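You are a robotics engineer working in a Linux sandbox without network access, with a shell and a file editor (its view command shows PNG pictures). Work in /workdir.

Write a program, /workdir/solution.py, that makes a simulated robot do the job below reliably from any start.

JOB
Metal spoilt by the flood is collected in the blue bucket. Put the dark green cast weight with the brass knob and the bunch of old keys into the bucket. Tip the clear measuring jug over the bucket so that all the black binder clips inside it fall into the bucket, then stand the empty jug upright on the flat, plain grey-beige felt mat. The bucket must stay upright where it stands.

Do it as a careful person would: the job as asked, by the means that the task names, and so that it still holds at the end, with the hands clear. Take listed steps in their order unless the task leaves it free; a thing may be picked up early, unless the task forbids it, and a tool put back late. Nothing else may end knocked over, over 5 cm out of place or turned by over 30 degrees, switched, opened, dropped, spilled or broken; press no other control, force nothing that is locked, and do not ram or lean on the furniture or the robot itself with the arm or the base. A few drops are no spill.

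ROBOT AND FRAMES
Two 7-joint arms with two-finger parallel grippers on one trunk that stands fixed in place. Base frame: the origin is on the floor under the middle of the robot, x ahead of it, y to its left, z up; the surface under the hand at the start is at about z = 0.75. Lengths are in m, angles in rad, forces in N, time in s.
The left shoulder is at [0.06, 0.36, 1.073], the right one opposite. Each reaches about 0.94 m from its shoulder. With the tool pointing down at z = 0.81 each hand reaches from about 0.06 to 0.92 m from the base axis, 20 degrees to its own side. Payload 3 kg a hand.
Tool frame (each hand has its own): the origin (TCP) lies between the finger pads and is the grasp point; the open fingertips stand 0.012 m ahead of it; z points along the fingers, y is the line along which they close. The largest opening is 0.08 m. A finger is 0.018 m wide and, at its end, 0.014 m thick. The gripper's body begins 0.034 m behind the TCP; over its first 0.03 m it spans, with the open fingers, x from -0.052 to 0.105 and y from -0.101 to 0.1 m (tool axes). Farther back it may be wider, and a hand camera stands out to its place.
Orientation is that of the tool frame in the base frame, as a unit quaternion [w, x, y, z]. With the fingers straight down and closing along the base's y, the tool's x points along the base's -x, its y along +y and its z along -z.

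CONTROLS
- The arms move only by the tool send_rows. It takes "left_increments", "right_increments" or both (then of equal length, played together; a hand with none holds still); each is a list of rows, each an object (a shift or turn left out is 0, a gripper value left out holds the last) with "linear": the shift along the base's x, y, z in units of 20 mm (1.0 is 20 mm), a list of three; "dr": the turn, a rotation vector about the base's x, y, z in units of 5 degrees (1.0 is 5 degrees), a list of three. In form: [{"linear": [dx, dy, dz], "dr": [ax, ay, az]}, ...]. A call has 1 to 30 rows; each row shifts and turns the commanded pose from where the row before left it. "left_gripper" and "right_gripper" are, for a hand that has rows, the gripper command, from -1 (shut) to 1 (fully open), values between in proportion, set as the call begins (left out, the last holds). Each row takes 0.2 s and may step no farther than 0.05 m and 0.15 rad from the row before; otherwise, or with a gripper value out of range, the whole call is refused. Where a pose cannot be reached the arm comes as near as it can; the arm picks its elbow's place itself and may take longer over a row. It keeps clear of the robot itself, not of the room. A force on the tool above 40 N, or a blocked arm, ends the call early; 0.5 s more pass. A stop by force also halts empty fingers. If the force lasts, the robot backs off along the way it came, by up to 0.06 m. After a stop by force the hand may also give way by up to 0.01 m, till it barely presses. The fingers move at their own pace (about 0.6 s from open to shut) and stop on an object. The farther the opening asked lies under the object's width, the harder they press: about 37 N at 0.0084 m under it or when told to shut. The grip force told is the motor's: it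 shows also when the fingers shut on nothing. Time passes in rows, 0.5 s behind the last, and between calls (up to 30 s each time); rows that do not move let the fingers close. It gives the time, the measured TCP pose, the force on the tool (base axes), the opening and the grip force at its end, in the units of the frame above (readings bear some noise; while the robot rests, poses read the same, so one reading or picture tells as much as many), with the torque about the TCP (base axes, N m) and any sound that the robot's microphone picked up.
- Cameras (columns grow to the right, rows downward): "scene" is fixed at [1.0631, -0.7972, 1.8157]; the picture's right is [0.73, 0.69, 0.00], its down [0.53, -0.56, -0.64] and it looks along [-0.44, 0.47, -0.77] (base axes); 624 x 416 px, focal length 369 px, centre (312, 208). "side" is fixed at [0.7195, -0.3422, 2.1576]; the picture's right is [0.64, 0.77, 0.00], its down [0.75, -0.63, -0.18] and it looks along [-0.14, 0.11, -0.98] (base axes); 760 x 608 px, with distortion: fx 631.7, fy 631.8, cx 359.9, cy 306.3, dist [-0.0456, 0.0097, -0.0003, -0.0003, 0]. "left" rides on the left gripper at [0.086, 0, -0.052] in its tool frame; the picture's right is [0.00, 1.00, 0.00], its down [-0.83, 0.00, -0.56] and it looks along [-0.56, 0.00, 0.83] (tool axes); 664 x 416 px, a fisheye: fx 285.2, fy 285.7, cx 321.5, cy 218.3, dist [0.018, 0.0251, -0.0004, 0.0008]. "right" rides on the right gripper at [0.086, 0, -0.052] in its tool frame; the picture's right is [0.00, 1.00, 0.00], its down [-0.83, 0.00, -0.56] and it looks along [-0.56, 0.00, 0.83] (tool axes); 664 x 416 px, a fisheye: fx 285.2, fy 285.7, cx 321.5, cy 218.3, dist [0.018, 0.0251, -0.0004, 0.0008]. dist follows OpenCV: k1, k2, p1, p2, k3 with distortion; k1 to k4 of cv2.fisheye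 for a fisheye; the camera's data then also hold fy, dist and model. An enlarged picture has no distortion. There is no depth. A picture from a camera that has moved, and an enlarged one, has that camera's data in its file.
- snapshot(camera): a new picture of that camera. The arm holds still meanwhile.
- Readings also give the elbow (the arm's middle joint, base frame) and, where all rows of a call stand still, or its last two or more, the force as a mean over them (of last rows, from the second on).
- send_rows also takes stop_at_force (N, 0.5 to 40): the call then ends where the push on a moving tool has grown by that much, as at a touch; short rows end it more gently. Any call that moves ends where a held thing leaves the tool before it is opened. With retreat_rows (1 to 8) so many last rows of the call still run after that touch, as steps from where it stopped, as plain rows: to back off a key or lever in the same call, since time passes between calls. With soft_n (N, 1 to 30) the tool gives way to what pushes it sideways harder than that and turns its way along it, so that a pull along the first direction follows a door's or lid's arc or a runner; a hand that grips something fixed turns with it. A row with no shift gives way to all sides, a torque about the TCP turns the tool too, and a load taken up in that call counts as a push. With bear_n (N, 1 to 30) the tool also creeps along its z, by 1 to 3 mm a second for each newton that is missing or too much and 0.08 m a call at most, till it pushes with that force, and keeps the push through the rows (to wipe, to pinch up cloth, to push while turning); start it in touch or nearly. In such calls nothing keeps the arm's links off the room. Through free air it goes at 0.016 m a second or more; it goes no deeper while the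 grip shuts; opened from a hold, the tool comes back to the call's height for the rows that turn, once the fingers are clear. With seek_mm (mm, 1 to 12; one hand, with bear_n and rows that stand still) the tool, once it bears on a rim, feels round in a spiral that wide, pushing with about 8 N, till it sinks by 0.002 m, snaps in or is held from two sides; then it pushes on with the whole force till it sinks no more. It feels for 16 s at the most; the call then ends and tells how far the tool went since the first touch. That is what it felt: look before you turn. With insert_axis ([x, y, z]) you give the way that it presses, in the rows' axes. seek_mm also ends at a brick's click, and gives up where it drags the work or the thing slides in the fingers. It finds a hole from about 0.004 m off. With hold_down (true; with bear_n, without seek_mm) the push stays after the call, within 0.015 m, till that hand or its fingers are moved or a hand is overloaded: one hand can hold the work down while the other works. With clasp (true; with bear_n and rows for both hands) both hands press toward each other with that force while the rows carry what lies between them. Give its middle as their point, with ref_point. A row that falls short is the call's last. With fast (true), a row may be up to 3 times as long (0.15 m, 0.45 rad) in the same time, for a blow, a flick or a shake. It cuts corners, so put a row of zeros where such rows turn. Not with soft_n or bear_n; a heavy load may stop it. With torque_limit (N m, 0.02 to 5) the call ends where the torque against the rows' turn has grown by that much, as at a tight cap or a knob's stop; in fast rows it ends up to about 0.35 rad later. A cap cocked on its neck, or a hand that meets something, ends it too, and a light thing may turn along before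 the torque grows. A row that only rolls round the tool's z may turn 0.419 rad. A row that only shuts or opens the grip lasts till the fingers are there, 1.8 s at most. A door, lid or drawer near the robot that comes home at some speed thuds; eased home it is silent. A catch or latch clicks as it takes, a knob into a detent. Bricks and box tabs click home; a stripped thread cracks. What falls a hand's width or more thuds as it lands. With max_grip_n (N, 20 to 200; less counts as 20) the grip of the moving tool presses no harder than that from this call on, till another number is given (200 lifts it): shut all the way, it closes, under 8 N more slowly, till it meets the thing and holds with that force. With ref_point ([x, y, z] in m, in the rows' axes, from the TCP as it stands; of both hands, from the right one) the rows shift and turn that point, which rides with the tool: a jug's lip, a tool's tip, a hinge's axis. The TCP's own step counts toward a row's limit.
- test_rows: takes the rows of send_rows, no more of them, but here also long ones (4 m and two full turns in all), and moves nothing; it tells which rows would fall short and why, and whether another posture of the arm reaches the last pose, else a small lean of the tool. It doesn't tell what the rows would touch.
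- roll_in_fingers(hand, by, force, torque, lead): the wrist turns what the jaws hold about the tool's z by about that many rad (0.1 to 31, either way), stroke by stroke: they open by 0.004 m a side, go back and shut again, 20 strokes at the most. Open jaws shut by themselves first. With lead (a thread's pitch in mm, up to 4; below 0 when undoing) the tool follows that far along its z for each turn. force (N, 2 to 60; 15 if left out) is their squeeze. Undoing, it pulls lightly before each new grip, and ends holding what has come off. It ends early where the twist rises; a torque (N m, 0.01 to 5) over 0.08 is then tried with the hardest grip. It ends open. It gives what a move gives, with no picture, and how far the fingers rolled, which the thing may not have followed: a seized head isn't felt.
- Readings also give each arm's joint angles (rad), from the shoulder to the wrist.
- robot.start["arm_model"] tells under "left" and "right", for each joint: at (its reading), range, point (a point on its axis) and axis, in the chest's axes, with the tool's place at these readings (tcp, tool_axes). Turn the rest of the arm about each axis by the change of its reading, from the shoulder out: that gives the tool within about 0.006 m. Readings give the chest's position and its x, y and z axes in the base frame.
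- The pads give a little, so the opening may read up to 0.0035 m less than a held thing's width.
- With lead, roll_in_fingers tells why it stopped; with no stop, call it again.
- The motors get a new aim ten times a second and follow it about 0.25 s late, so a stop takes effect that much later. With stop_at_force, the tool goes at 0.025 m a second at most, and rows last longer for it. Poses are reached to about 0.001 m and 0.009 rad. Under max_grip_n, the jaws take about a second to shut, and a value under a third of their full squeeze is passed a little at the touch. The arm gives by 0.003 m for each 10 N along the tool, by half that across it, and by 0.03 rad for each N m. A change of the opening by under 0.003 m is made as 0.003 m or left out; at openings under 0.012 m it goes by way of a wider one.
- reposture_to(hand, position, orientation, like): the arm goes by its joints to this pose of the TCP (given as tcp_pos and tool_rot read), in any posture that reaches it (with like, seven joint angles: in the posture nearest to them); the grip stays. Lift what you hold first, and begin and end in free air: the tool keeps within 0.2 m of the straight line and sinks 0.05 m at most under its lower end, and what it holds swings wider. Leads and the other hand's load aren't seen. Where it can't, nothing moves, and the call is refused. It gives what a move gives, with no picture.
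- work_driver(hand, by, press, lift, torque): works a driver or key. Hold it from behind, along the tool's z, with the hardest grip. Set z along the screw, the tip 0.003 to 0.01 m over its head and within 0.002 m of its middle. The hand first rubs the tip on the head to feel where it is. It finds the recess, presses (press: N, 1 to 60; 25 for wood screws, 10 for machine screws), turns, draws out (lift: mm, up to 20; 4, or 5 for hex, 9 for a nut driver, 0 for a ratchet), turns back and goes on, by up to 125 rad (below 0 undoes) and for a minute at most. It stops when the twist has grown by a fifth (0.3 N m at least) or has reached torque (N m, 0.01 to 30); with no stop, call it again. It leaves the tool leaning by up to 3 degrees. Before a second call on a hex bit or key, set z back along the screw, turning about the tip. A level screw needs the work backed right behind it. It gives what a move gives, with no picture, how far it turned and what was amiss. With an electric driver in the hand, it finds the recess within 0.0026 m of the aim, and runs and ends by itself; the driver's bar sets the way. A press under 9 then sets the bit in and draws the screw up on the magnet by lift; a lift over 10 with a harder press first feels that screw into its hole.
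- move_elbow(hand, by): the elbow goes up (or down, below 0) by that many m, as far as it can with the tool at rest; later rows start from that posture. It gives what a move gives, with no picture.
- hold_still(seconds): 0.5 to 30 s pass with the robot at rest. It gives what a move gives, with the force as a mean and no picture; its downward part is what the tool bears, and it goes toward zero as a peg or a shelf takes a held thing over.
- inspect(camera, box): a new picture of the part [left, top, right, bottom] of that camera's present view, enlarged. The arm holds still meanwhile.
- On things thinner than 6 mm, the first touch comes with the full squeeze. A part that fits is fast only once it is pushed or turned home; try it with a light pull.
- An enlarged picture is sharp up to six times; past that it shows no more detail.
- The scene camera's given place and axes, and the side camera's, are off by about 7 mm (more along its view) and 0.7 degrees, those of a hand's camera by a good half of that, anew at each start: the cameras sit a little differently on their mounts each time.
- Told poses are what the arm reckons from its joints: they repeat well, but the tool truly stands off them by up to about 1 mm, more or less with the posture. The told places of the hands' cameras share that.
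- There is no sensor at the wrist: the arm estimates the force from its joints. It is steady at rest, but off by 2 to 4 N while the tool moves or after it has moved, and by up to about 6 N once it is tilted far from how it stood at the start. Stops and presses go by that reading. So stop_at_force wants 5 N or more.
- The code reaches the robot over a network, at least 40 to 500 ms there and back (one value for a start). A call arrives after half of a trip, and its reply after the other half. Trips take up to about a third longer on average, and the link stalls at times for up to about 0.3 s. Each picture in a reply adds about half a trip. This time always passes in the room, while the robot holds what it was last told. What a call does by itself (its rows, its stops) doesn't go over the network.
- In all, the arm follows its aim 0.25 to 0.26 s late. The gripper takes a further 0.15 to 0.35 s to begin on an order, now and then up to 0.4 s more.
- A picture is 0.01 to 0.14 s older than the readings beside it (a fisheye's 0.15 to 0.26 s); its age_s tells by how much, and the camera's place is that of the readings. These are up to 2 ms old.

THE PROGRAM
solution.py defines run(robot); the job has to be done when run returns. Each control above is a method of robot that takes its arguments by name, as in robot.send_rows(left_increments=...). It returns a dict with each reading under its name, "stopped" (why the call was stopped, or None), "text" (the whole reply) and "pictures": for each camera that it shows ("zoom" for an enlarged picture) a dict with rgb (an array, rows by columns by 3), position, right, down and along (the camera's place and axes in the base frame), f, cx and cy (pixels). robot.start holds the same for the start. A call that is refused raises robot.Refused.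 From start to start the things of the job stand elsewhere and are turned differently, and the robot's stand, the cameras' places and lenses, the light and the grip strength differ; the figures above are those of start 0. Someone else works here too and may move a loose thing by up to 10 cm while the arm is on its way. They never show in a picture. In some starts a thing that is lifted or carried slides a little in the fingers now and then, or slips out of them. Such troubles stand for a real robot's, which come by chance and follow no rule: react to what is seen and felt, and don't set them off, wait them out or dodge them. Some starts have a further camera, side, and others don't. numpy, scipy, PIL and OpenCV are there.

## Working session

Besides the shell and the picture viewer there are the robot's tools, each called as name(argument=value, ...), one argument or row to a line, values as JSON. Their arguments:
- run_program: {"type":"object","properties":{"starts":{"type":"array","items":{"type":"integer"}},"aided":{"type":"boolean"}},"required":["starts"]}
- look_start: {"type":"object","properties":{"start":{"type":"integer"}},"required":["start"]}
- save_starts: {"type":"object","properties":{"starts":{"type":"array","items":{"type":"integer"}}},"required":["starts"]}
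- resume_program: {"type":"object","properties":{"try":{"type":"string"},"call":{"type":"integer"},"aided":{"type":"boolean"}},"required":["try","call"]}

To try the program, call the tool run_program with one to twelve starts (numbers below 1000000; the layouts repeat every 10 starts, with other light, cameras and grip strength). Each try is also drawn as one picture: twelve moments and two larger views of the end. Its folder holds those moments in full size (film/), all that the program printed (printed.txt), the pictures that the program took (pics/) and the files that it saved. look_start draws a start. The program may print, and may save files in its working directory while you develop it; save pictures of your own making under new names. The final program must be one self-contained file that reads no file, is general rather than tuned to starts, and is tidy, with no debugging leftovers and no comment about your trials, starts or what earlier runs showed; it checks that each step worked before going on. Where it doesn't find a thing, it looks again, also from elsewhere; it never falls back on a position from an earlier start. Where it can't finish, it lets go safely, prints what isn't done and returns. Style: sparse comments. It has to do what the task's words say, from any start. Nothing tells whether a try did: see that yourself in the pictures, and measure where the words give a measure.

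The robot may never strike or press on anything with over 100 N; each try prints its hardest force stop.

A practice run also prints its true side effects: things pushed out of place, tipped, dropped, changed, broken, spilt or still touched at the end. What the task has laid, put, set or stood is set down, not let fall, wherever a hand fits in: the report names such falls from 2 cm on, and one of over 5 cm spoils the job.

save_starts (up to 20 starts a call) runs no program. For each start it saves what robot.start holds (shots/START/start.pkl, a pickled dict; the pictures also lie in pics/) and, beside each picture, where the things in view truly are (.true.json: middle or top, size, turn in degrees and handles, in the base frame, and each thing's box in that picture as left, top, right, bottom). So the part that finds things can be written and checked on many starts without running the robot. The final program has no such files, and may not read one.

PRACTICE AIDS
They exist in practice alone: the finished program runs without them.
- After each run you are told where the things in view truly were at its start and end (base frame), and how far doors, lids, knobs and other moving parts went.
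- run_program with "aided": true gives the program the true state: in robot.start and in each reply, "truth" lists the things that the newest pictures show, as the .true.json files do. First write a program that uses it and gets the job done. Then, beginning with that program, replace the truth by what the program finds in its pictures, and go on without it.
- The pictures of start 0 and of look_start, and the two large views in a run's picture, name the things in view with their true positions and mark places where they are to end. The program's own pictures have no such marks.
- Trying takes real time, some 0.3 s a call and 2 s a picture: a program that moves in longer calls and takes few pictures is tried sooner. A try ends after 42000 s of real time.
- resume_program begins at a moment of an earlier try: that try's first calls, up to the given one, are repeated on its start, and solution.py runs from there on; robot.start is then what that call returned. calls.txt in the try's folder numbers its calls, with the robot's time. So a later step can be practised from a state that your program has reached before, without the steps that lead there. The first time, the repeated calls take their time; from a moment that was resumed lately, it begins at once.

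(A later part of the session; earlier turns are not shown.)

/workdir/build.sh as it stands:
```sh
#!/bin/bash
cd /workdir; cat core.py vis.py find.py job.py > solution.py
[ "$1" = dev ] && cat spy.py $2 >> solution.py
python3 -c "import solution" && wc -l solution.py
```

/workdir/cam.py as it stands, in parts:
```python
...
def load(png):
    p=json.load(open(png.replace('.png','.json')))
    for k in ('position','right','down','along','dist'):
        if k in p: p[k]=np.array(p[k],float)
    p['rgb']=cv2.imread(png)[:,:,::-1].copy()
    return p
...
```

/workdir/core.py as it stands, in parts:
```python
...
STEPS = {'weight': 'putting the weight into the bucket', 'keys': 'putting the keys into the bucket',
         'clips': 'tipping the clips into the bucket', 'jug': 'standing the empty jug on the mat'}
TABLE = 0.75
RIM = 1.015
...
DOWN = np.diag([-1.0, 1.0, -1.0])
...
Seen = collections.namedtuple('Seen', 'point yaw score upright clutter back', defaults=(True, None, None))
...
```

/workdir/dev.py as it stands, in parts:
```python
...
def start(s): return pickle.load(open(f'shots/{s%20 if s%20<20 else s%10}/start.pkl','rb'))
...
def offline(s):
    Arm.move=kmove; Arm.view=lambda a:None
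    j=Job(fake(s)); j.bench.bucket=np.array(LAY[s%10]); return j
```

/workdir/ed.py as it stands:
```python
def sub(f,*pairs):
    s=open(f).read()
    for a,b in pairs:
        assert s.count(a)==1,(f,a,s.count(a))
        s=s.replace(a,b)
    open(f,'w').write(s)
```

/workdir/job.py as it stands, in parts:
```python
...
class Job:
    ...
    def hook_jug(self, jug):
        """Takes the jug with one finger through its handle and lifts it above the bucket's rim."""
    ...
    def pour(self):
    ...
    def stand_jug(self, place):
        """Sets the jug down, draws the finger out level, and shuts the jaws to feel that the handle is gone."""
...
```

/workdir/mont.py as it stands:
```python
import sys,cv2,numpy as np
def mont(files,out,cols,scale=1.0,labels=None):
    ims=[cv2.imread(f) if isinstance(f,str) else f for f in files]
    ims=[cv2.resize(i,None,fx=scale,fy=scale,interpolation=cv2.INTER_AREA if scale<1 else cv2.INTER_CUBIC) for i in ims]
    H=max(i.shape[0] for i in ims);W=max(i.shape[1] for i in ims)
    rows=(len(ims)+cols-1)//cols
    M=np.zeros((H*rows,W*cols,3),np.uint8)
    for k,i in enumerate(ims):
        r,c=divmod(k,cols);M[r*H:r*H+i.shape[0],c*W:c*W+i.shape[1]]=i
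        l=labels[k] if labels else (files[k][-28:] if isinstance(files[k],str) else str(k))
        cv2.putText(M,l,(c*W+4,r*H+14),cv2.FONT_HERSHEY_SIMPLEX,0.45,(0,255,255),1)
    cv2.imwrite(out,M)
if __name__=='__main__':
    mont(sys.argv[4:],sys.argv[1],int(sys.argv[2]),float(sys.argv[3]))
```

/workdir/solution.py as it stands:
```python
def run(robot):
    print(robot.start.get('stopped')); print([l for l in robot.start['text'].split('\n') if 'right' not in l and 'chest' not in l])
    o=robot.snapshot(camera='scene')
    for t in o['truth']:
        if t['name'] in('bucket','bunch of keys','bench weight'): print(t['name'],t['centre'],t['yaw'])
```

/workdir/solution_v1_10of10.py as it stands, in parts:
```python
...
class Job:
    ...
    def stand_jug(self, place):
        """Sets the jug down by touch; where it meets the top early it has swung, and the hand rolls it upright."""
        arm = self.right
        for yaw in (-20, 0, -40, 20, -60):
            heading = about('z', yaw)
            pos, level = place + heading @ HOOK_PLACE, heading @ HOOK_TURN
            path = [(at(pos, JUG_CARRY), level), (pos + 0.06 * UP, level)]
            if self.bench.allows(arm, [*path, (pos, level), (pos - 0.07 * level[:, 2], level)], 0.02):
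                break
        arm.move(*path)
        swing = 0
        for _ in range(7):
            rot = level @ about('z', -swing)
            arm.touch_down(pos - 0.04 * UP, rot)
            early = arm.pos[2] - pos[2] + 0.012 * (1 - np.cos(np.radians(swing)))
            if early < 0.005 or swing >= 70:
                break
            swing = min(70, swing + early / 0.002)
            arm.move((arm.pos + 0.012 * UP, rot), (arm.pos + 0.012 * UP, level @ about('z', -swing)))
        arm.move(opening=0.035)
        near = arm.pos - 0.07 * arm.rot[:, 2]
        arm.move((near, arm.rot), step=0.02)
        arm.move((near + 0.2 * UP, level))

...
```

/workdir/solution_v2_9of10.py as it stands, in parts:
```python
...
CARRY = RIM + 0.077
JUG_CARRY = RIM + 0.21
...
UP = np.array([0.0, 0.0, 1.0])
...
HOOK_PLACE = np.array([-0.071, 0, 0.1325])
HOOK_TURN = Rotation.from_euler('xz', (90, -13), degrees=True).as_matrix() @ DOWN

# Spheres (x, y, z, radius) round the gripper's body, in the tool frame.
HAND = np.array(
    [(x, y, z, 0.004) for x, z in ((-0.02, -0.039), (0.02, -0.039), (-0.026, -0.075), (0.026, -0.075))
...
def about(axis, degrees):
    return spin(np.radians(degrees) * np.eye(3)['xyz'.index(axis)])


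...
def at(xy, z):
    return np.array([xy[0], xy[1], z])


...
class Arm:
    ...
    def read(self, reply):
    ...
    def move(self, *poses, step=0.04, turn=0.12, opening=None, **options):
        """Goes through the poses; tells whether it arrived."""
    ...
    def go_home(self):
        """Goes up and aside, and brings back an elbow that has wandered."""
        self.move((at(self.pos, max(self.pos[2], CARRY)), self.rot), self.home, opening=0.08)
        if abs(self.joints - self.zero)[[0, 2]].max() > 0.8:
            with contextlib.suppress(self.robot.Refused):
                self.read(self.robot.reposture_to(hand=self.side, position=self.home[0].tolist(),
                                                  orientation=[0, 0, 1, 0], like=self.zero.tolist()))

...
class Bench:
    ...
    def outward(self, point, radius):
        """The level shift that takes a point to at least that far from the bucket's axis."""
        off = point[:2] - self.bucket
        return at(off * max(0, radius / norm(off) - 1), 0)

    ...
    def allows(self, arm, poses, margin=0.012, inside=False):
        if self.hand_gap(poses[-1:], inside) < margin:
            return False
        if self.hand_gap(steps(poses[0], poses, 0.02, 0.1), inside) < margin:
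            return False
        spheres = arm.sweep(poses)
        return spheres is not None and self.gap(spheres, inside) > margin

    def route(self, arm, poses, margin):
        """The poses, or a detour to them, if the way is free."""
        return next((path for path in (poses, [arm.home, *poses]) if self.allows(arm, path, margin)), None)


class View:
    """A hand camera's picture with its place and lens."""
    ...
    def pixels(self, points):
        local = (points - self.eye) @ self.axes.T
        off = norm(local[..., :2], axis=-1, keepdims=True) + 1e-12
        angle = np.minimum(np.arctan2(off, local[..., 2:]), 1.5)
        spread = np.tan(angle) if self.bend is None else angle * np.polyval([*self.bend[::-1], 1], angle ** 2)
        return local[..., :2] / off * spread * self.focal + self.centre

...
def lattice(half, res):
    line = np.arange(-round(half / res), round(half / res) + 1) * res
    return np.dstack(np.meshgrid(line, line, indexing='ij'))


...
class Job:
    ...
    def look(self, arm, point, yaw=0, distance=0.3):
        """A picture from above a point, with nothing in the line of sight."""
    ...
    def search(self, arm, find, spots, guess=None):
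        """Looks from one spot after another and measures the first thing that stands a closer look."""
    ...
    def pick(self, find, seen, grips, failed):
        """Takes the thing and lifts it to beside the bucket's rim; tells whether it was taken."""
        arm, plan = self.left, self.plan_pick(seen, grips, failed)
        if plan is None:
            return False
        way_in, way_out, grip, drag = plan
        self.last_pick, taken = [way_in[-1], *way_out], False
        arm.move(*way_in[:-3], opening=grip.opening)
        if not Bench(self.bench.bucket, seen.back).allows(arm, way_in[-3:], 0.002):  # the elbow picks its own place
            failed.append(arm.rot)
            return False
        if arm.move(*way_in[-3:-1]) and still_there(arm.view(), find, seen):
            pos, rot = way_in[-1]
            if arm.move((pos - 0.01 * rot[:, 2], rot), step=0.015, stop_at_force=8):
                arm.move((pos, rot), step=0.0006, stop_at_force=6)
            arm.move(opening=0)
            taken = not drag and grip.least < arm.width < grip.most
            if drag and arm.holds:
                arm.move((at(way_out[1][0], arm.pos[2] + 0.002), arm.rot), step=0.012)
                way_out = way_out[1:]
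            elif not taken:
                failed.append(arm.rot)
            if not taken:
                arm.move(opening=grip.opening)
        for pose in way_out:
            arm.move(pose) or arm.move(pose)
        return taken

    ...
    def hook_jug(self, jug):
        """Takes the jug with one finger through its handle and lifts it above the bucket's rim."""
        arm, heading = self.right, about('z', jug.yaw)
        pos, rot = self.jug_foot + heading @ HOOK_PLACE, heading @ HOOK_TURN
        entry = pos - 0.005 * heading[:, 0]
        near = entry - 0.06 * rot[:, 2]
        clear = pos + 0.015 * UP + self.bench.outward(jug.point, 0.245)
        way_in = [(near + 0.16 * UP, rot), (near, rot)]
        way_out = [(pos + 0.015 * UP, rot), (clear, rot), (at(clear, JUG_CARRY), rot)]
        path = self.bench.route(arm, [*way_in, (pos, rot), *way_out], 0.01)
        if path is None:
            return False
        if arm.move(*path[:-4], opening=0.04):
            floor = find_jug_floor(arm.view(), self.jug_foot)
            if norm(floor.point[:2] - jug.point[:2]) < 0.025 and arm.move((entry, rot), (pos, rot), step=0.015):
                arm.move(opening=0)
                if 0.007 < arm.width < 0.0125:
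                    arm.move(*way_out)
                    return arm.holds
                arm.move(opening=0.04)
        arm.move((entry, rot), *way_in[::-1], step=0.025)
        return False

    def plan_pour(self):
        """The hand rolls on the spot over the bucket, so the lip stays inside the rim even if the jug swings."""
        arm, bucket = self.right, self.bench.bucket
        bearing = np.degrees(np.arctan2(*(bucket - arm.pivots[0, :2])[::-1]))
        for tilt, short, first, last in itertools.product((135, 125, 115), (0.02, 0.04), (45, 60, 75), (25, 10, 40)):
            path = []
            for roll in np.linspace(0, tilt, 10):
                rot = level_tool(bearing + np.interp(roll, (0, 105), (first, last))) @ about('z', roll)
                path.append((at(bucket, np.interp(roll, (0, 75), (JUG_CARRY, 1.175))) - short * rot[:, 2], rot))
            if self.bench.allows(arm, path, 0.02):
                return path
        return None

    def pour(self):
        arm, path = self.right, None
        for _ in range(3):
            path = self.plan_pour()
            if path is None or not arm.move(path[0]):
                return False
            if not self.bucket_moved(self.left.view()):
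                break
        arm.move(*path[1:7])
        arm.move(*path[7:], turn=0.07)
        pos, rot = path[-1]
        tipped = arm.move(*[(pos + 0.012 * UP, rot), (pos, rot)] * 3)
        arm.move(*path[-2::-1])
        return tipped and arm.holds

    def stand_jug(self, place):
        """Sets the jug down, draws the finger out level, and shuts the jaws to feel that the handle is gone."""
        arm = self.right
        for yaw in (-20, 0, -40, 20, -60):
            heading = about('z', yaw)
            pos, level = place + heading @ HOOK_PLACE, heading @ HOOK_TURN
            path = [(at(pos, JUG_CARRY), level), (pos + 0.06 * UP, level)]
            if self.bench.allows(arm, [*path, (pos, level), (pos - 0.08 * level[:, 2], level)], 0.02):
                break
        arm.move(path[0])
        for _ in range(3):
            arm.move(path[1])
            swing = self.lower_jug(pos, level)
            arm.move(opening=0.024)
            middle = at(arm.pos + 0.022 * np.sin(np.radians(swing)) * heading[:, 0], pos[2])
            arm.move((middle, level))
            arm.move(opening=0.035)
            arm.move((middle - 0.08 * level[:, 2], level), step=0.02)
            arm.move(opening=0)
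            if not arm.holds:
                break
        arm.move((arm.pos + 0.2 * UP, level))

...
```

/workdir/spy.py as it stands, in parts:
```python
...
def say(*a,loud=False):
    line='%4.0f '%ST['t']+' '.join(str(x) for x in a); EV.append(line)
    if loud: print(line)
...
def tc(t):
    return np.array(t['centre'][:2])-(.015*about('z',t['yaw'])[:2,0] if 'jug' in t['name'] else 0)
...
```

```bash
cd /workdir && ./build.sh && grep -h -A14 "held thing" runs/030_start6[0-9]/events.txt | cut -c1-200 | head -60; ls runs | sed 's/_start.*//' | uniq -c | tr '\n' ' '; ls runs/*/events.txt | wc -l
```

```text
811 solution.py
  96   ! stopped in row 6 (left hand): the held thing left the tool; the commanded pose is now the measured one [] L [0.608, 0.0054, 0.8799] R [0.4495, -0.4997, 1.2499]
  96   short left [0.608  0.0054 0.8799] for [0.607 0.005 0.88 ] e commanded pose is now the measured one [ 1.033  0.614 -0.51   1.798  0.389  0.829  0.415]
 100 deliver True (cpu 0.1)
 101    #22 find_bucket (0.11,) [0.608 0.005] y0 s0.57 err [-0.  1.]
 101    #22 find_bucket (0.02,) [0.608 0.005] y0 s0.56 err [-0.  1.]
 101    #23 bucket_contents  0.005094
 102    #24 find_bucket (0.11,) [0.607 0.006] y0 s0.56 err [-1.  2.]
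 102    #24 find_bucket (0.02,) [0.607 0.006] y0 s0.56 err [-1.  2.]
 102    #25 bucket_contents  0.005075
 108    #27 find_mat (0.35,) [ 0.55  -0.619] y54 s0.89 err [6. 2.]
 112    #28 find_jug (0.35,) [ 0.659 -0.282] y354 s0.52 err [ 9. 10.]
 115    #29 find_jug (0.11,) [ 0.649 -0.286] y2 s0.57 err [-1.  6.]
 115    #30 find_jug (0.015,) [ 0.648 -0.287] y2 s0.49 err [-2.  5.]
 120    #31 find_jug (0.11,) [ 0.655 -0.289] y0 s0.61 err [5. 3.]
 120    #32 find_jug (0.015,) [ 0.655 -0.288] y0 s0.54 err [5. 4.]
--
  89   ! stopped in row 7 (left hand): the held thing left the tool; the commanded pose is now the measured one ['heard: thud'] L [0.6897, 0.1214, 1.0917] R [0.4497, -0.5, 1.2492]
  89   short left [0.6897 0.1214 1.0917] for [0.69  0.12  1.092] e commanded pose is now the measured one [ 0.911  0.466 -0.691  1.489  0.298  1.295  1.663]
  92 deliver True (cpu 0.0)
  95    #21 find_bucket (0.11,) [0.69  0.121] y0 s0.43 err [-3.  0.]
  95    #21 find_bucket (0.02,) [0.69 0.12] y0 s0.43 err [-3. -1.]
  95    #22 bucket_contents  0.004742
  96    #23 find_bucket (0.11,) [0.69 0.12] y0 s0.43 err [-3. -1.]
  96    #23 find_bucket (0.02,) [0.69  0.119] y0 s0.43 err [-3. -2.]
  96    #24 bucket_contents  0.004803
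 103    #26 find_mat (0.35,) [ 0.691 -0.464] y90 s0.93 err [ 6. -2.]
 106    #27 find_jug (0.35,) [ 0.702 -0.167] y7 s0.48 err [2. 1.]
 110    #28 find_jug (0.11,) [ 0.705 -0.165] y2 s0.64 err [5. 3.]
 110    #29 find_jug (0.015,) [ 0.704 -0.164] y2 s0.59 err [4. 4.]
 115    #30 find_jug (0.11,) [ 0.706 -0.172] y0 s0.64 err [ 6. -4.]
 115    #31 find_jug (0.015,) [ 0.705 -0.17 ] y0 s0.56 err [ 5. -2.]
--
  38   ! stopped in row 7 (left hand): the held thing left the tool; the commanded pose is now the measured one ['heard: thud'] L [0.4348, 0.3197, 1.0871] R [0.4499, -0.5003, 1.2502]
  38   short left [0.4348 0.3197 1.0871] for [0.436 0.318 1.092] e commanded pose is now the measured one [ 1.060e-01 -5.480e-01  0.000e+00  2.567e+00  2.000e-03  1.115e+00
  1.100e-01]
  38 pick (True, 0.0) (cpu 0.1)
  38 plan_lowering ('yaw0 lean0', ([0.543, 0.092, 0.88 ])) (cpu 0.0)
  41 deliver False (cpu 0.0)
  44    #10 find_bucket (0.11,) [0.544 0.092] y0 s0.48 err [7. 0.]
  44    #10 find_bucket (0.02,) [0.544 0.092] y0 s0.49 err [ 7. -0.]
  44    #11 bucket_contents  0.001997
  50    #12 find_weight (0.35,) [0.425 0.328] y117 s0.68 err [ 0. -1.]
  54    #13 find_weight (0.11,) [0.423 0.328] y117 s0.67 err [-2. -1.]
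  54    #14 find_weight (0.015,) [0.423 0.327] y117 s0.89 err [-2. -2.]
  58    #15 find_weight (0.11,) [0.426 0.328] y117 s0.77 err [ 1. -1.]
  58    #16 find_weight (0.015,) [0.427 0.328] y117 s0.91 err [ 2. -1.]
  58    #15 find_back  0.724742284132035
--
 138   ! stopped in row 6 (left hand): the held thing left the tool; the commanded pose is now the measured one [] L [0.5434, 0.0929, 0.9009] R [0.4499, -0.5004, 1.25]
 138   short left [0.5434 0.0929 0.9009] for [0.544 0.093 0.88 ] e commanded pose is now the measured one [ 0.96   0.288 -0.454  2.21   0.201  0.681  0.944]
 142 deliver True (cpu 0.1)
 144    #30 find_bucket (0.11,) [0.545 0.092] y0 s0.45 err [ 8. -1.]
 144    #30 find_bucket (0.02,) [0.545 0.092] y0 s0.45 err [ 8. -1.]
 144    #31 bucket_contents  0.00539
 145    #32 find_bucket (0.11,) [0.544 0.093] y0 s0.49 err [ 7. -0.]
 145    #32 find_bucket (0.02,) [0.544 0.092] y0 s0.49 err [ 7. -1.]
 145    #33 bucket_contents  0.005425999999999999
 151    #35 find_mat (0.35,) [ 0.495 -0.585] y42 s0.91 err [ 1. -4.]
 155    #36 find_jug (0.35,) [ 0.554 -0.19 ] y6 s0.59 err [4. 2.]
 159    #37 find_jug (0.11,) [ 0.557 -0.191] y2 s0.64 err [7. 1.]
      1 002       1 003       1 004       1 005       1 006       1 007       2 008       6 009       4 010       4 011       1 012       4 013       4 014       3 015       7 016       6 017       1 018       1 019      10 020      10 021       2 022       1 023       1 024       1 025      10 026       1 027       1 028       1 029      12 030      10 031       1 032       1 033       1 034       1 035       1 036       1 037       1 038 50
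```

```bash
cd /workdir && cat > drops.py <<'E'
import glob,re,sys,numpy as np
for f in sorted(glob.glob('runs/*/events.txt')):
    if f[5:8]<(sys.argv[1] if len(sys.argv)>1 else '000') or f[5:8]=='017': continue
    L=open(f).read().split('\n'); last=None
    for i,l in enumerate(L):
        m=re.search(r'grip left ([\d.]+) \[(.*?)\]',l)
        if m: last=(float(m[1]),np.array(m[2].split(),float),int(l[:4]))
        if 'held thing' in l and 'left hand' in l and last:
            p=np.array(re.search(r'L \[(.*?)\]',l)[1].split(','),float); q=None
            for k in L[i:]:
                m=re.search(r'find_(weight|keys) \(0.015,\) \[(.*?)\](.*)',k)
                if m: q=np.array(m[2].split(),float); ly='LYING' in m[3]; break
                if 'deliver True' in k or 'find_mat' in k: break
            kind='W' if last[0]<.027 else 'K/L'
            print(f[5:-11],kind,'w %.3f'%last[0],'dt',int(l[:4])-last[2],'from',last[1][:2].round(2),'hand',p.round(2),'->',('in bucket' if q is None else '%s off %.2f %s'%(q,np.linalg.norm(q-p[:2]),'LYING' if ly else '')))
E
python3 drops.py; grep -h "held thing" runs/*/events.txt | grep -c "right hand"
```

```text
015_start0 W w 0.023 dt 1 from [0.62 0.37] hand [0.62 0.37 0.86] -> [0.627 0.371] off 0.01 
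015_start0 K/L w 0.050 dt 9 from [0.78 0.47] hand [0.61 0.01 0.89] -> in bucket
015_start4 K/L w 0.049 dt 6 from [0.77 0.51] hand [0.67 0.18 1.09] -> in bucket
016_start9 K/L w 0.050 dt 4 from [0.7  0.49] hand [0.67 0.36 1.09] -> [0.725 0.362] off 0.06 
020_start40 W w 0.024 dt 5 from [0.62 0.37] hand [0.59 0.33 0.94] -> [0.604 0.355] off 0.03 
020_start45 K/L w 0.035 dt 1 from [0.88 0.23] hand [0.84 0.23 0.81] -> [0.85  0.248] off 0.02 
020_start46 K/L w 0.050 dt 1 from [0.7  0.24] hand [0.7  0.24 0.82] -> [0.69  0.259] off 0.02 
020_start46 K/L w 0.049 dt 2 from [0.7  0.26] hand [0.69 0.26 0.82] -> [0.689 0.258] off 0.01 
022_start108 W w 0.023 dt 3 from [0.65 0.52] hand [0.65 0.48 0.94] -> [0.649 0.503] off 0.03 
030_start60 K/L w 0.050 dt 17 from [0.72 0.45] hand [0.61 0.01 0.88] -> in bucket
030_start61 K/L w 0.050 dt 6 from [0.79 0.58] hand [0.69 0.12 1.09] -> in bucket
030_start62 W w 0.024 dt 6 from [0.4 0.4] hand [0.43 0.32 1.09] -> [0.423 0.327] off 0.01 
030_start62 K/L w 0.050 dt 16 from [0.73 0.56] hand [0.54 0.09 0.9 ] -> in bucket
030_start64 K/L w 0.043 dt 6 from [0.81 0.43] hand [0.77 0.43 1.05] -> [0.711 0.495] off 0.09 
030_start65 K/L w 0.050 dt 1 from [0.83 0.28] hand [0.83 0.28 0.82] -> [0.824 0.286] off 0.01 
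030_start65 K/L w 0.049 dt 12 from [0.83 0.29] hand [ 0.67 -0.08  1.01] -> in bucket
030_start76 W w 0.023 dt 5 from [0.54 0.25] hand [0.53 0.26 0.98] -> [0.533 0.253] off 0.00 
030_start76 W w 0.023 dt 1 from [0.54 0.25] hand [0.54 0.25 0.86] -> [0.533 0.252] off 0.00 
0
```

```bash
cd /workdir && cat dev.py; cat cover3.py; ls shots | tr '\n' ' '; cat > maps.py <<'E'
from dev import *
import cv2,mont,json,pickle
ims=[]
for s in range(10):
    st=pickle.load(open(f'shots/{s}/start.pkl','rb'))
    T={}
    import glob
    for f in glob.glob(f'shots/{s}/pics/*.true.json'):
        d=json.load(open(f))
        for t in (d if isinstance(d,list) else d.get('things',d.get('truth',[]))): T[t['name']]=t
    v=View(st['pictures']['left'],DOWN)
    b=np.array(T['bucket']['centre'][:2])
    c=np.array([0.66,b[1]+0.33,TABLE])
    xy=lattice(.36,.002)+c[:2]; px=v.pixels(np.dstack([xy,np.full(xy.shape[:2],TABLE)])).astype(np.float32)
    im=cv2.remap(v.rgb,px[...,0],px[...,1],cv2.INTER_LINEAR)[...,::-1].copy()
    def P(p): return int((p[1]-c[1]+.36)/.002),int((p[0]-c[0]+.36)/.002)
    cv2.circle(im,P(b),68,(255,255,0),1)
    for way in (90,105,125): cv2.circle(im,P(b+.25*about('z',way)[:2,0]),3,(0,255,255),-1)
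    for n in ('bench weight','bunch of keys'): cv2.circle(im,P(T[n]['centre']),14,(0,255,0),1)
    ims.append(im)
mont.mont(ims,'m_maps.png',4,1.0)
E
python3 maps.py
```

```text
import pickle,glob,time,types
import numpy as np
np.set_printoptions(precision=3,suppress=True,linewidth=170)
exec(open('core.py').read()+open('vis.py').read()+open('find.py').read())
from mont import mont
def start(s): return pickle.load(open(f'shots/{s%20 if s%20<20 else s%10}/start.pkl','rb'))
def log(run): return pickle.load(open(f'runs/{run}/log.pkl','rb'))
def T(l,name):
    x=[t for t in l['truth'] if t['name']==name]; return x[0] if x else None
def fake(s): return types.SimpleNamespace(start=start(s))
def bgr(im): return np.clip(im,0,255).astype(np.uint8)[:,:,::-1].copy() if im.ndim==3 else cv2.cvtColor(np.clip(im,0,255).astype(np.uint8),cv2.COLOR_GRAY2BGR)
def allviews(thing,pat='runs/0[1-9]*_start*/log.pkl',lo=14):
    """(tag, view, truth, calls) for logged pictures"""
    for f in sorted(glob.glob(pat)):
        if int(f[5:8])<lo: continue
        for n,l in enumerate(pickle.load(open(f,'rb'))):
            t=T(l,thing)
            if t: yield '%s#%d'%(f[5:-8],n),View(l['pic'],l['rot'],l.get('width',.08)),t,l.get('calls',[])
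exec(open('job.py').read())
LAY={0:(.608,.004),1:(.694,.121),2:(.537,.092),3:(.714,.178),4:(.657,.15),5:(.668,-.078),6:(.599,-.026),7:(.632,.029),8:(.711,.157),9:(.606,.137)}
def kmove(arm,*poses,**k):
    joints=arm.joints; low,high=arm.limits[0]+.02,arm.limits[1]-.02; low[3]=.5
    for pos,rot in steps((arm.pos,arm.rot),poses,.03,.12):
        for _ in range(15):
            tip,tool,points,axes=arm.chain(joints); error=np.r_[pos-tip,.3*turn_between(tool,rot)]
            if norm(error)<.001: break
            lever=np.r_[np.cross(axes,tip-points).T,.3*axes.T]
            joints=np.clip(joints+lever.T@np.linalg.solve(lever@lever.T+2e-4*np.eye(6),error),low,high)
    arm.joints=joints
    if poses: arm.pos,arm.rot=poses[-1]
    return True
def offline(s):
    Arm.move=kmove; Arm.view=lambda a:None
    j=Job(fake(s)); j.bench.bucket=np.array(LAY[s%10]); return j
from dev import *
import sys
from multiprocessing import Pool
TH=float(sys.argv[1])
P0={0:((.62,.373),(.722,.453,-178)),1:((.569,.41),(.787,.582,-97)),2:((.399,.395),(.732,.559,32)),3:((.616,.447),(.792,.622,34)),4:((.436,.235),(.767,.505,-140)),5:((.722,.198),(.829,.281,160)),6:((.536,.248),(.695,.24,-175)),7:((.582,.324),(.822,.45,-137)),8:((.648,.522),(.789,.537,85)),9:((.421,.438),(.698,.493,155))}
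def home(a):
    a.move((at(a.pos,max(a.pos[2],CARRY)),a.rot),a.home)
    if abs(a.joints-a.zero)[[0,2]].max()>TH:
        a.joints=a.zero; a.pos,a.rot=a.chain(a.zero)[:2]; a.move(a.home)
def one(x):
    s,kind,i=x; rng=np.random.default_rng(i+100*s)
    j=offline(s); a=j.left; b=j.bench.bucket; base=P0[s][kind=='k']; yaw=base[2] if kind=='k' else 0
    p=np.array(base[:2])
    if i: p=p+rng.uniform(.05,.1)*about('z',rng.uniform(0,360))[:2,0]; yaw+=rng.uniform(-40,40)
    if norm(p-b)<.17 or p[0]>.87: return '.'
    p=at(p,.754 if kind=='k' else .8)
    j.look(a,at(b,RIM),distance=.19)
    if kind=='k':
        home(a); a.move((at(P0[s][0],.8),DOWN),(at(b+.25*about('z',110)[:2,0],CARRY),DOWN),(at(b,CARRY),DOWN),(at(b,.88),DOWN),(at(b,CARRY),DOWN)); j.look(a,at(b,RIM),distance=.19)
    home(a); j.look(a,at((.43,.42),TABLE),distance=.42); j.look(a,p,-90); j.look(a,p,0)
    seen=Seen(p,yaw,1,True,np.zeros((0,2)),max(.84 if kind=='w' else .92,p[0]+.09))
    pl=j.plan_pick(seen,(keys_grips if kind=='k' else weight_grips)(seen),[])
    if pl is None: return 'X'
    a.move(*pl[0])
    if abs(a.joints[0])>1.5: return 'F'
    return 'd' if pl[3] else str(int(round(np.degrees(np.arccos(-pl[0][-1][1][2,2].clip(-1,1)))/12)))
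if __name__=='__main__':
    for kind in 'kw':
        with Pool() as P: res=P.map(one,[(s,kind,i) for s in range(10) for i in range(14)],1)
        print(kind,' '.join('%d:'%s+''.join(res[14*s:14*s+14]) for s in range(10)),flush=True)
0 1 10 11 12 13 14 15 16 17 18 19 2 3 4 5 6 7 8 9 
```

View /workdir/m_maps.png

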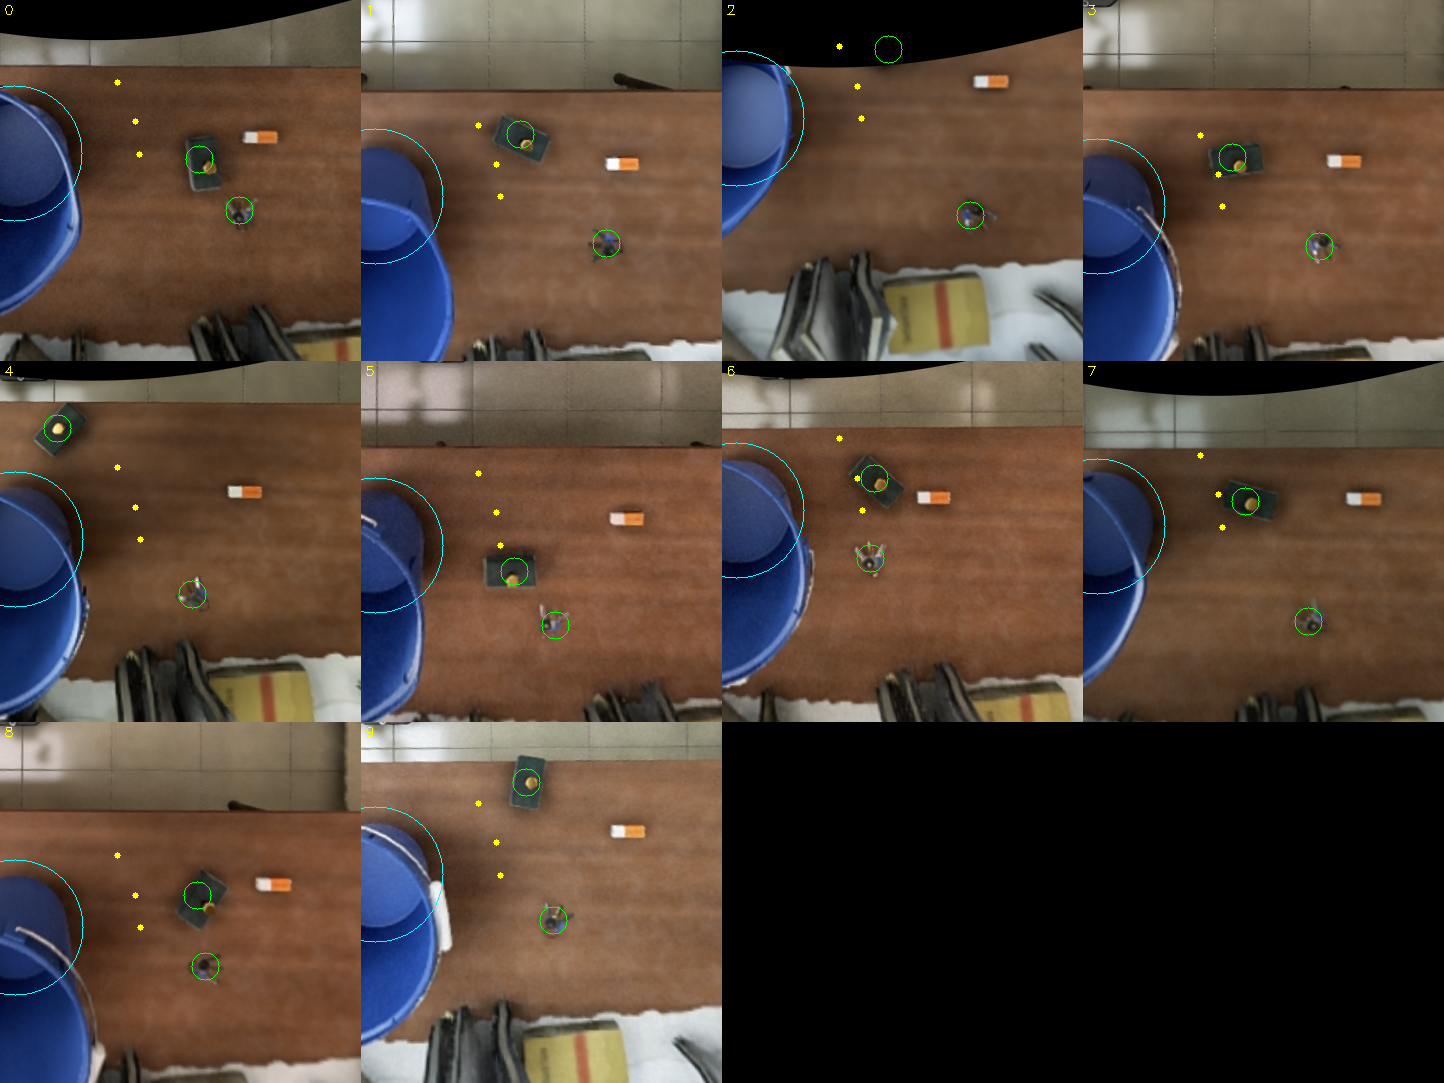

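```bash
cd /workdir
cp job.py job_v2.py; cp core.py core_v2.py
python3 - <<'E'
from ed import sub
sub('core.py',("HOOK_TURN = Rotation.from_euler('xz', (90, -13), degrees=True).as_matrix() @ DOWN\n",
"HOOK_TURN = Rotation.from_euler('xz', (90, -13), degrees=True).as_matrix() @ DOWN\n# In the air the fingers point a little upward, so that a slipping handle stays on them.\nCRADLE = Rotation.from_euler('x', -15, degrees=True).as_matrix()\n"))
sub('job.py',
("""        clear = pos + 0.015 * UP + self.bench.outward(jug.point, 0.245)
""","""        clear = pos + 0.04 * UP + self.bench.outward(jug.point, 0.28)
"""),
("""        way_out = [(pos + 0.015 * UP, rot), (clear, rot), (at(clear, JUG_CARRY), rot)]
""","""        way_out = [(pos + 0.015 * UP, rot), (clear, rot @ CRADLE), (at(clear, JUG_CARRY), rot @ CRADLE)]
"""),
("(135, 125, 115), (0.02, 0.04),","(140, 130, 120), (0.045, 0.065),"),
("(first, last))) @ about('z', roll)","(first, last))) @ CRADLE @ about('z', roll)"),
("""            path = [(at(pos, JUG_CARRY), level), (pos + 0.06 * UP, level)]
""","""            path = [(at(pos, JUG_CARRY), level @ CRADLE), (pos + 0.06 * UP, level @ CRADLE)]
"""),
("""        arm.move(path[0])
        for _ in range(3):
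            arm.move(path[1])
            swing""","""        arm.move(*path)
        for _ in range(3):
            if not arm.holds:
                break
            arm.move((pos + 0.05 * UP, level))
            swing"""),
("""            arm.move(opening=0)
            if not arm.holds:
                break
        arm.move((arm.pos + 0.2 * UP, level))""","""            arm.move(opening=0)
        arm.move((at(arm.pos, max(arm.pos[2], CARRY)), arm.rot))"""))
E
cat > cover4.py <<'E'
from dev import *
import sys
from multiprocessing import Pool
import json
def things(s):
    T={}
    for f in glob.glob(f'shots/{s}/pics/*.true.json'):
        d=json.load(open(f))
        for t in (d if isinstance(d,list) else d.get('things',d.get('truth',[]))): T[t['name']]=t
    return T
def one(x):
    s,i=x; rng=np.random.default_rng(i+100*s); T=things(s)
    j=offline(s); a=j.right; p=np.array(T['measuring jug']['centre'][:2])+(.015,0); yaw=0
    if i:
        j.bench.bucket=j.bench.bucket+rng.uniform(-.04,.04,2); p=p+rng.uniform(0,.1)*about('z',rng.uniform(0,360))[:2,0]; yaw=rng.uniform(-25,25)
    b=j.bench.bucket
    if norm(p-b)<.2: return '.',''
    a.move(a.home); P=at(p,.893); j.look(a,P,80); j.look(a,P,0)
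    heading=about('z',yaw); pos,rot=at(p,TABLE)+heading@HOOK_PLACE,heading@HOOK_TURN
    near=pos-.005*heading[:,0]-.06*rot[:,2]; clear=pos+.04*UP+j.bench.outward(P,.28)
    path=j.bench.route(a,[(near+.16*UP,rot),(near,rot),(pos,rot),(pos+.015*UP,rot),(clear,rot@CRADLE),(at(clear,JUG_CARRY),rot@CRADLE)],.01)
    if path is None: return 'H',''
    a.move(*path); pl=j.plan_pour()
    if pl is None: return 'P',''
    info=''
    for q,r in pl[6:]:
        J=r@HOOK_TURN.T; foot=q-J@HOOK_PLACE; lip=foot+J@[.075,0,.145]
        info+=' [tilt %.0f lip %s z%.3f]'%(np.degrees(np.arccos(J[2,2])),(lip[:2]-b).round(3),lip[2])
    a.move(*pl); a.move(*pl[::-1])
    place=at(T['pressing felt']['centre'],.755)
    for k,yaw in enumerate((-20,0,-40,20,-60)):
        heading=about('z',yaw); pos,level=place+heading@HOOK_PLACE,heading@HOOK_TURN
        if j.bench.allows(a,[(at(pos,JUG_CARRY),level@CRADLE),(pos+.06*UP,level@CRADLE),(pos,level),(pos-.08*level[:,2],level)],.02): return str(k),info
    return 'S',info
if __name__=='__main__':
    with Pool() as P: res=P.map(one,[(s,i) for s in range(10) for i in range(12)],1)
    print(' '.join('%d:'%s+''.join(r[0] for r in res[12*s:12*s+12]) for s in range(10)))
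    for s in range(10): print(s,res[12*s][1])
E
./build.sh && python3 cover4.py
```

```text
813 solution.py
0:000000000000 1:000000000000 2:00000..000H0 3:000000000000 4:000000000000 5:00000000.000 6:000000000000 7:00000.0000.0 8:000000000000 9:0000000.0000
0  [tilt 93 lip [0.016 0.02 ] z1.034] [tilt 108 lip [-0.017  0.038] z1.038] [tilt 123 lip [-0.049  0.054] z1.052] [tilt 138 lip [-0.079  0.065] z1.074]
1  [tilt 93 lip [0.015 0.021] z1.034] [tilt 108 lip [-0.019  0.037] z1.038] [tilt 123 lip [-0.052  0.051] z1.052] [tilt 138 lip [-0.083  0.06 ] z1.074]
2  [tilt 93 lip [0.012 0.022] z1.034] [tilt 108 lip [-0.023  0.035] z1.038] [tilt 123 lip [-0.058  0.045] z1.052] [tilt 138 lip [-0.089  0.05 ] z1.074]
3  [tilt 93 lip [0.014 0.021] z1.034] [tilt 108 lip [-0.02   0.037] z1.038] [tilt 123 lip [-0.054  0.049] z1.052] [tilt 138 lip [-0.085  0.057] z1.074]
4  [tilt 93 lip [0.013 0.022] z1.034] [tilt 108 lip [-0.021  0.036] z1.038] [tilt 123 lip [-0.055  0.048] z1.052] [tilt 138 lip [-0.086  0.055] z1.074]
5  [tilt 93 lip [0.019 0.017] z1.034] [tilt 108 lip [-0.011  0.041] z1.038] [tilt 123 lip [-0.04   0.061] z1.052] [tilt 138 lip [-0.068  0.076] z1.074]
6  [tilt 93 lip [0.017 0.019] z1.034] [tilt 108 lip [-0.015  0.039] z1.038] [tilt 123 lip [-0.048  0.056] z1.052] [tilt 138 lip [-0.077  0.067] z1.074]
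7  [tilt 93 lip [0.016 0.02 ] z1.034] [tilt 108 lip [-0.017  0.038] z1.038] [tilt 123 lip [-0.05   0.053] z1.052] [tilt 138 lip [-0.079  0.064] z1.074]
8  [tilt 93 lip [0.014 0.021] z1.034] [tilt 108 lip [-0.02   0.037] z1.038] [tilt 123 lip [-0.054  0.05 ] z1.052] [tilt 138 lip [-0.084  0.058] z1.074]
9  [tilt 93 lip [0.013 0.022] z1.034] [tilt 108 lip [-0.022  0.035] z1.038] [tilt 123 lip [-0.057  0.046] z1.052] [tilt 138 lip [-0.088  0.052] z1.074]
```

```bash
cd /workdir && python3 - <<'E'
from ed import sub
sub('job.py',("(140, 130, 120), (0.045, 0.065),","(135, 125, 115), (0.045, 0.065),"))
E
python3 cover4.py | head -2
sed 's/@CRADLE//g; s/pos+.04\*UP+j.bench.outward(P,.28)/pos+.015*UP+j.bench.outward(P,.245)/' cover4.py > cover4old.py; python3 cover4old.py | head -1
cat > exp_endure.py <<'E'

def jt(tag,job):
    a=job.right; a.robot.snapshot(camera='scene'); t=ST['truth']['measuring jug']
    d=(np.array(t['centre'])-a.pos)@a.rot
    say('JT %-6s w %.4f jug-in-tool %s tilt %s yaw %.0f'%(tag,a.width,d.round(3),t['tilt'],t['yaw']))
_lj=Job.lower_jug
def lj(s,*a):
    jt('above',s); r=_lj(s,*a); say('swing',r); return r
Job.lower_jug=lj
def work(s):
    s.robot.snapshot(camera='scene'); T=ST['truth']
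    s.bench.bucket=np.array(T['bucket']['centre'][:2]); s.right.go_home()
    s.look(s.left, at(s.bench.bucket + (-0.06, 0.35), RIM), distance=0.33)
    s.bucket_moved=lambda v:False; s.left.view=lambda:None
    first=None; n=0
    for k in range(8):
        s.right.go_home(); s.robot.snapshot(camera='scene'); t=T['measuring jug']
        if t['tilt']>10 or abs(t['centre'][2]-.825)>.01: print('LOST after',k,t['centre'],t['tilt']); break
        p=at(tc(t),.893); s.jug_foot=at(p,t['centre'][2]-.072)
        s.jug_foot[2]=.755 if s.jug_foot[2]>.7525 else .75
        if first is None: first=s.jug_foot.copy()
        if s.hook_jug(Seen(p,t['yaw']+180,1)):
            s.pour()
            if s.right.holds: s.stand_jug(at(T['pressing felt']['centre'],.755) if k%2==0 else first); n+=1
    s.right.go_home(); s.robot.snapshot(camera='scene'); t=T['measuring jug']
    print('cycles',n,'swings',[round(float(e.split()[-1])) for e in EV if ' swing ' in e],'end tilt',t['tilt'])
    s.done=dict.fromkeys(STEPS,True)
Job.work=work
E
./build.sh dev exp_endure.py
```

```text
0:000000000000 1:000000000000 2:00000..000H0 3:000000000000 4:000000000000 5:00000000.000 6:000000000000 7:00000.0000.0 8:000000000000 9:0000000.0000
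0  [tilt 90 lip [0.023 0.016] z1.034] [tilt 104 lip [-0.008  0.034] z1.036] [tilt 119 lip [-0.04  0.05] z1.047] [tilt 133 lip [-0.07   0.062] z1.066]
0:000000000000 1:000000000000 2:00000..000H0 3:000000000000 4:000000000000 5:00000000.000 6:000000000000 7:00000.0000.0 8:000000000000 9:0000000.0000
929 solution.py
```

run_program(
  starts=[0,11,13,17],
  aided=true,
)

```text
start 0: the program ran to its end; ended at 426 s after 195 calls; force stops 0; side effects: none; picture: runs/039_start0/film.png
truly, at the start (base frame, m): bench weight middle [0.62, 0.373, 0.777], turned 7.0 degrees; bucket middle [0.608, 0.004, 0.882], turned -14.0 degrees; bunch of keys middle [0.722, 0.453, 0.753], turned -178.0 degrees; measuring jug middle [0.635, -0.292, 0.822], turned 180.0 degrees; binder clip middle [0.667, -0.292, 0.762], turned -90.0 degrees; binder clip middle [0.643, -0.292, 0.778], turned -90.0 degrees; pressing felt middle [0.544, -0.621, 0.752], turned 52.0 degrees; bucket handle middle [0.576, -0.125, 0.988], turned to 93.0 degrees (shut 93.0, open -93.0)
truly, at the end (base frame, m): bench weight middle [0.62, 0.373, 0.777], turned 7.0 degrees; bucket middle [0.608, 0.004, 0.882], turned -14.0 degrees; bunch of keys middle [0.722, 0.453, 0.753], turned -178.0 degrees; measuring jug middle [0.64, -0.292, 0.822], turned 159.0 degrees; binder clip middle [0.62, 0.054, 0.756], turned -128.0 degrees; binder clip middle [0.65, 0.023, 0.762], turned -45.0 degrees; pressing felt middle [0.544, -0.621, 0.752], turned 52.0 degrees
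truly, parts that move: bucket handle turns from 93 (shut) to -93 (open) degrees: 93 at the start, 93 to 93 on the way, 93 at the end; wet hardback cover turns from 0 (shut) to 178 (open) degrees: -0 at the start, -0 to -0 on the way, -0 at the end
cycles 8 swings [0, 0, 0, 0, 0, 14, 0, 0] end tilt 0
Done.

start 11: the program ran to its end; ended at 448 s after 198 calls; force stops 0; side effects: none; picture: runs/039_start11/film.png
truly, at the start (base frame, m): bench weight middle [0.569, 0.41, 0.777], turned -114.0 degrees; bucket middle [0.694, 0.121, 0.882], turned 52.0 degrees; bunch of keys middle [0.787, 0.582, 0.753], turned -97.0 degrees; measuring jug middle [0.685, -0.168, 0.822], turned 180.0 degrees; binder clip middle [0.717, -0.168, 0.762], turned -90.0 degrees; binder clip middle [0.694, -0.168, 0.778], turned -90.0 degrees; pressing felt middle [0.685, -0.462, 0.752], turned 92.0 degrees
truly, at the end (base frame, m): bench weight middle [0.569, 0.41, 0.777], turned -114.0 degrees; bucket middle [0.694, 0.121, 0.882], turned 52.0 degrees; bunch of keys middle [0.787, 0.582, 0.753], turned -97.0 degrees; measuring jug middle [0.691, -0.169, 0.822], turned 161.0 degrees; binder clip middle [0.69, 0.144, 0.756], turned -20.0 degrees; binder clip middle [0.652, 0.169, 0.756], turned 58.0 degrees; pressing felt middle [0.685, -0.462, 0.752], turned 92.0 degrees
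truly, parts that move: bucket handle turns from 93 (shut) to -93 (open) degrees: 93 at the start, 93 to 93 on the way, 93 at the end; wet hardback cover turns from 0 (shut) to 178 (open) degrees: -0 at the start, -0 to -0 on the way, -0 at the end
cycles 8 swings [0, 0, 0, 0, 6, 0, 16, 0] end tilt 0
Done.

start 13: the program ran to its end; ended at 422 s after 198 calls; force stops 0; side effects: none; picture: runs/039_start13/film.png
truly, at the start (base frame, m): bench weight middle [0.616, 0.447, 0.777], turned 99.0 degrees; bucket middle [0.714, 0.178, 0.882], turned 141.0 degrees; bunch of keys middle [0.792, 0.622, 0.753], turned 34.0 degrees; measuring jug middle [0.685, -0.116, 0.822], turned 180.0 degrees; binder clip middle [0.717, -0.116, 0.762], turned -90.0 degrees; binder clip middle [0.694, -0.116, 0.778], turned -90.0 degrees; pressing felt middle [0.706, -0.422, 0.752], turned -120.0 degrees
truly, at the end (base frame, m): bench weight middle [0.616, 0.447, 0.777], turned 99.0 degrees; bucket middle [0.714, 0.178, 0.882], turned 141.0 degrees; bunch of keys middle [0.792, 0.622, 0.753], turned 34.0 degrees; measuring jug middle [0.69, -0.117, 0.822], turned 160.0 degrees; binder clip middle [0.674, 0.159, 0.762], turned 180.0 degrees; binder clip middle [0.747, 0.224, 0.762], turned 131.0 degrees; pressing felt middle [0.706, -0.422, 0.752], turned -120.0 degrees
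truly, parts that move: bucket handle turns from 93 (shut) to -93 (open) degrees: 93 at the start, 93 to 93 on the way, 93 at the end; wet hardback cover turns from 0 (shut) to 178 (open) degrees: -0 at the start, -0 to -0 on the way, -0 at the end
cycles 8 swings [0, 0, 0, 0, 26, 0, 0, 0] end tilt 0
Done.

start 17: the program ran to its end; ended at 494 s after 206 calls; force stops 0; side effects: none; picture: runs/039_start17/film.png
truly, at the start (base frame, m): bench weight middle [0.582, 0.324, 0.777], turned 74.0 degrees; bucket middle [0.632, 0.029, 0.882], turned 1.0 degrees; bunch of keys middle [0.822, 0.45, 0.753], turned -137.0 degrees; measuring jug middle [0.645, -0.23, 0.822], turned -180.0 degrees; binder clip middle [0.677, -0.23, 0.762], turned -90.0 degrees; binder clip middle [0.654, -0.23, 0.778], turned -90.0 degrees; pressing felt middle [0.595, -0.629, 0.752], turned 106.0 degrees; bucket handle middle [0.635, -0.104, 0.988], turned to 93.0 degrees (shut 93.0, open -93.0)
truly, at the end (base frame, m): bench weight middle [0.582, 0.324, 0.777], turned 74.0 degrees; bucket middle [0.632, 0.03, 0.882], turned 1.0 degrees; bunch of keys middle [0.822, 0.45, 0.753], turned -137.0 degrees; measuring jug middle [0.65, -0.231, 0.822], turned 161.0 degrees; binder clip middle [0.606, 0.107, 0.756], turned -79.0 degrees; binder clip middle [0.606, -0.045, 0.779], turned -11.0 degrees; pressing felt middle [0.595, -0.629, 0.752], turned 106.0 degrees
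truly, parts that move: bucket handle turns from 93 (shut) to -93 (open) degrees: 93 at the start, 93 to 93 on the way, 93 at the end; wet hardback cover turns from 0 (shut) to 178 (open) degrees: -0 at the start, -0 to -0 on the way, -0 at the end
cycles 8 swings [0, 10, 30, 33, 0, 0, 0, 0] end tilt 0
Done.
```

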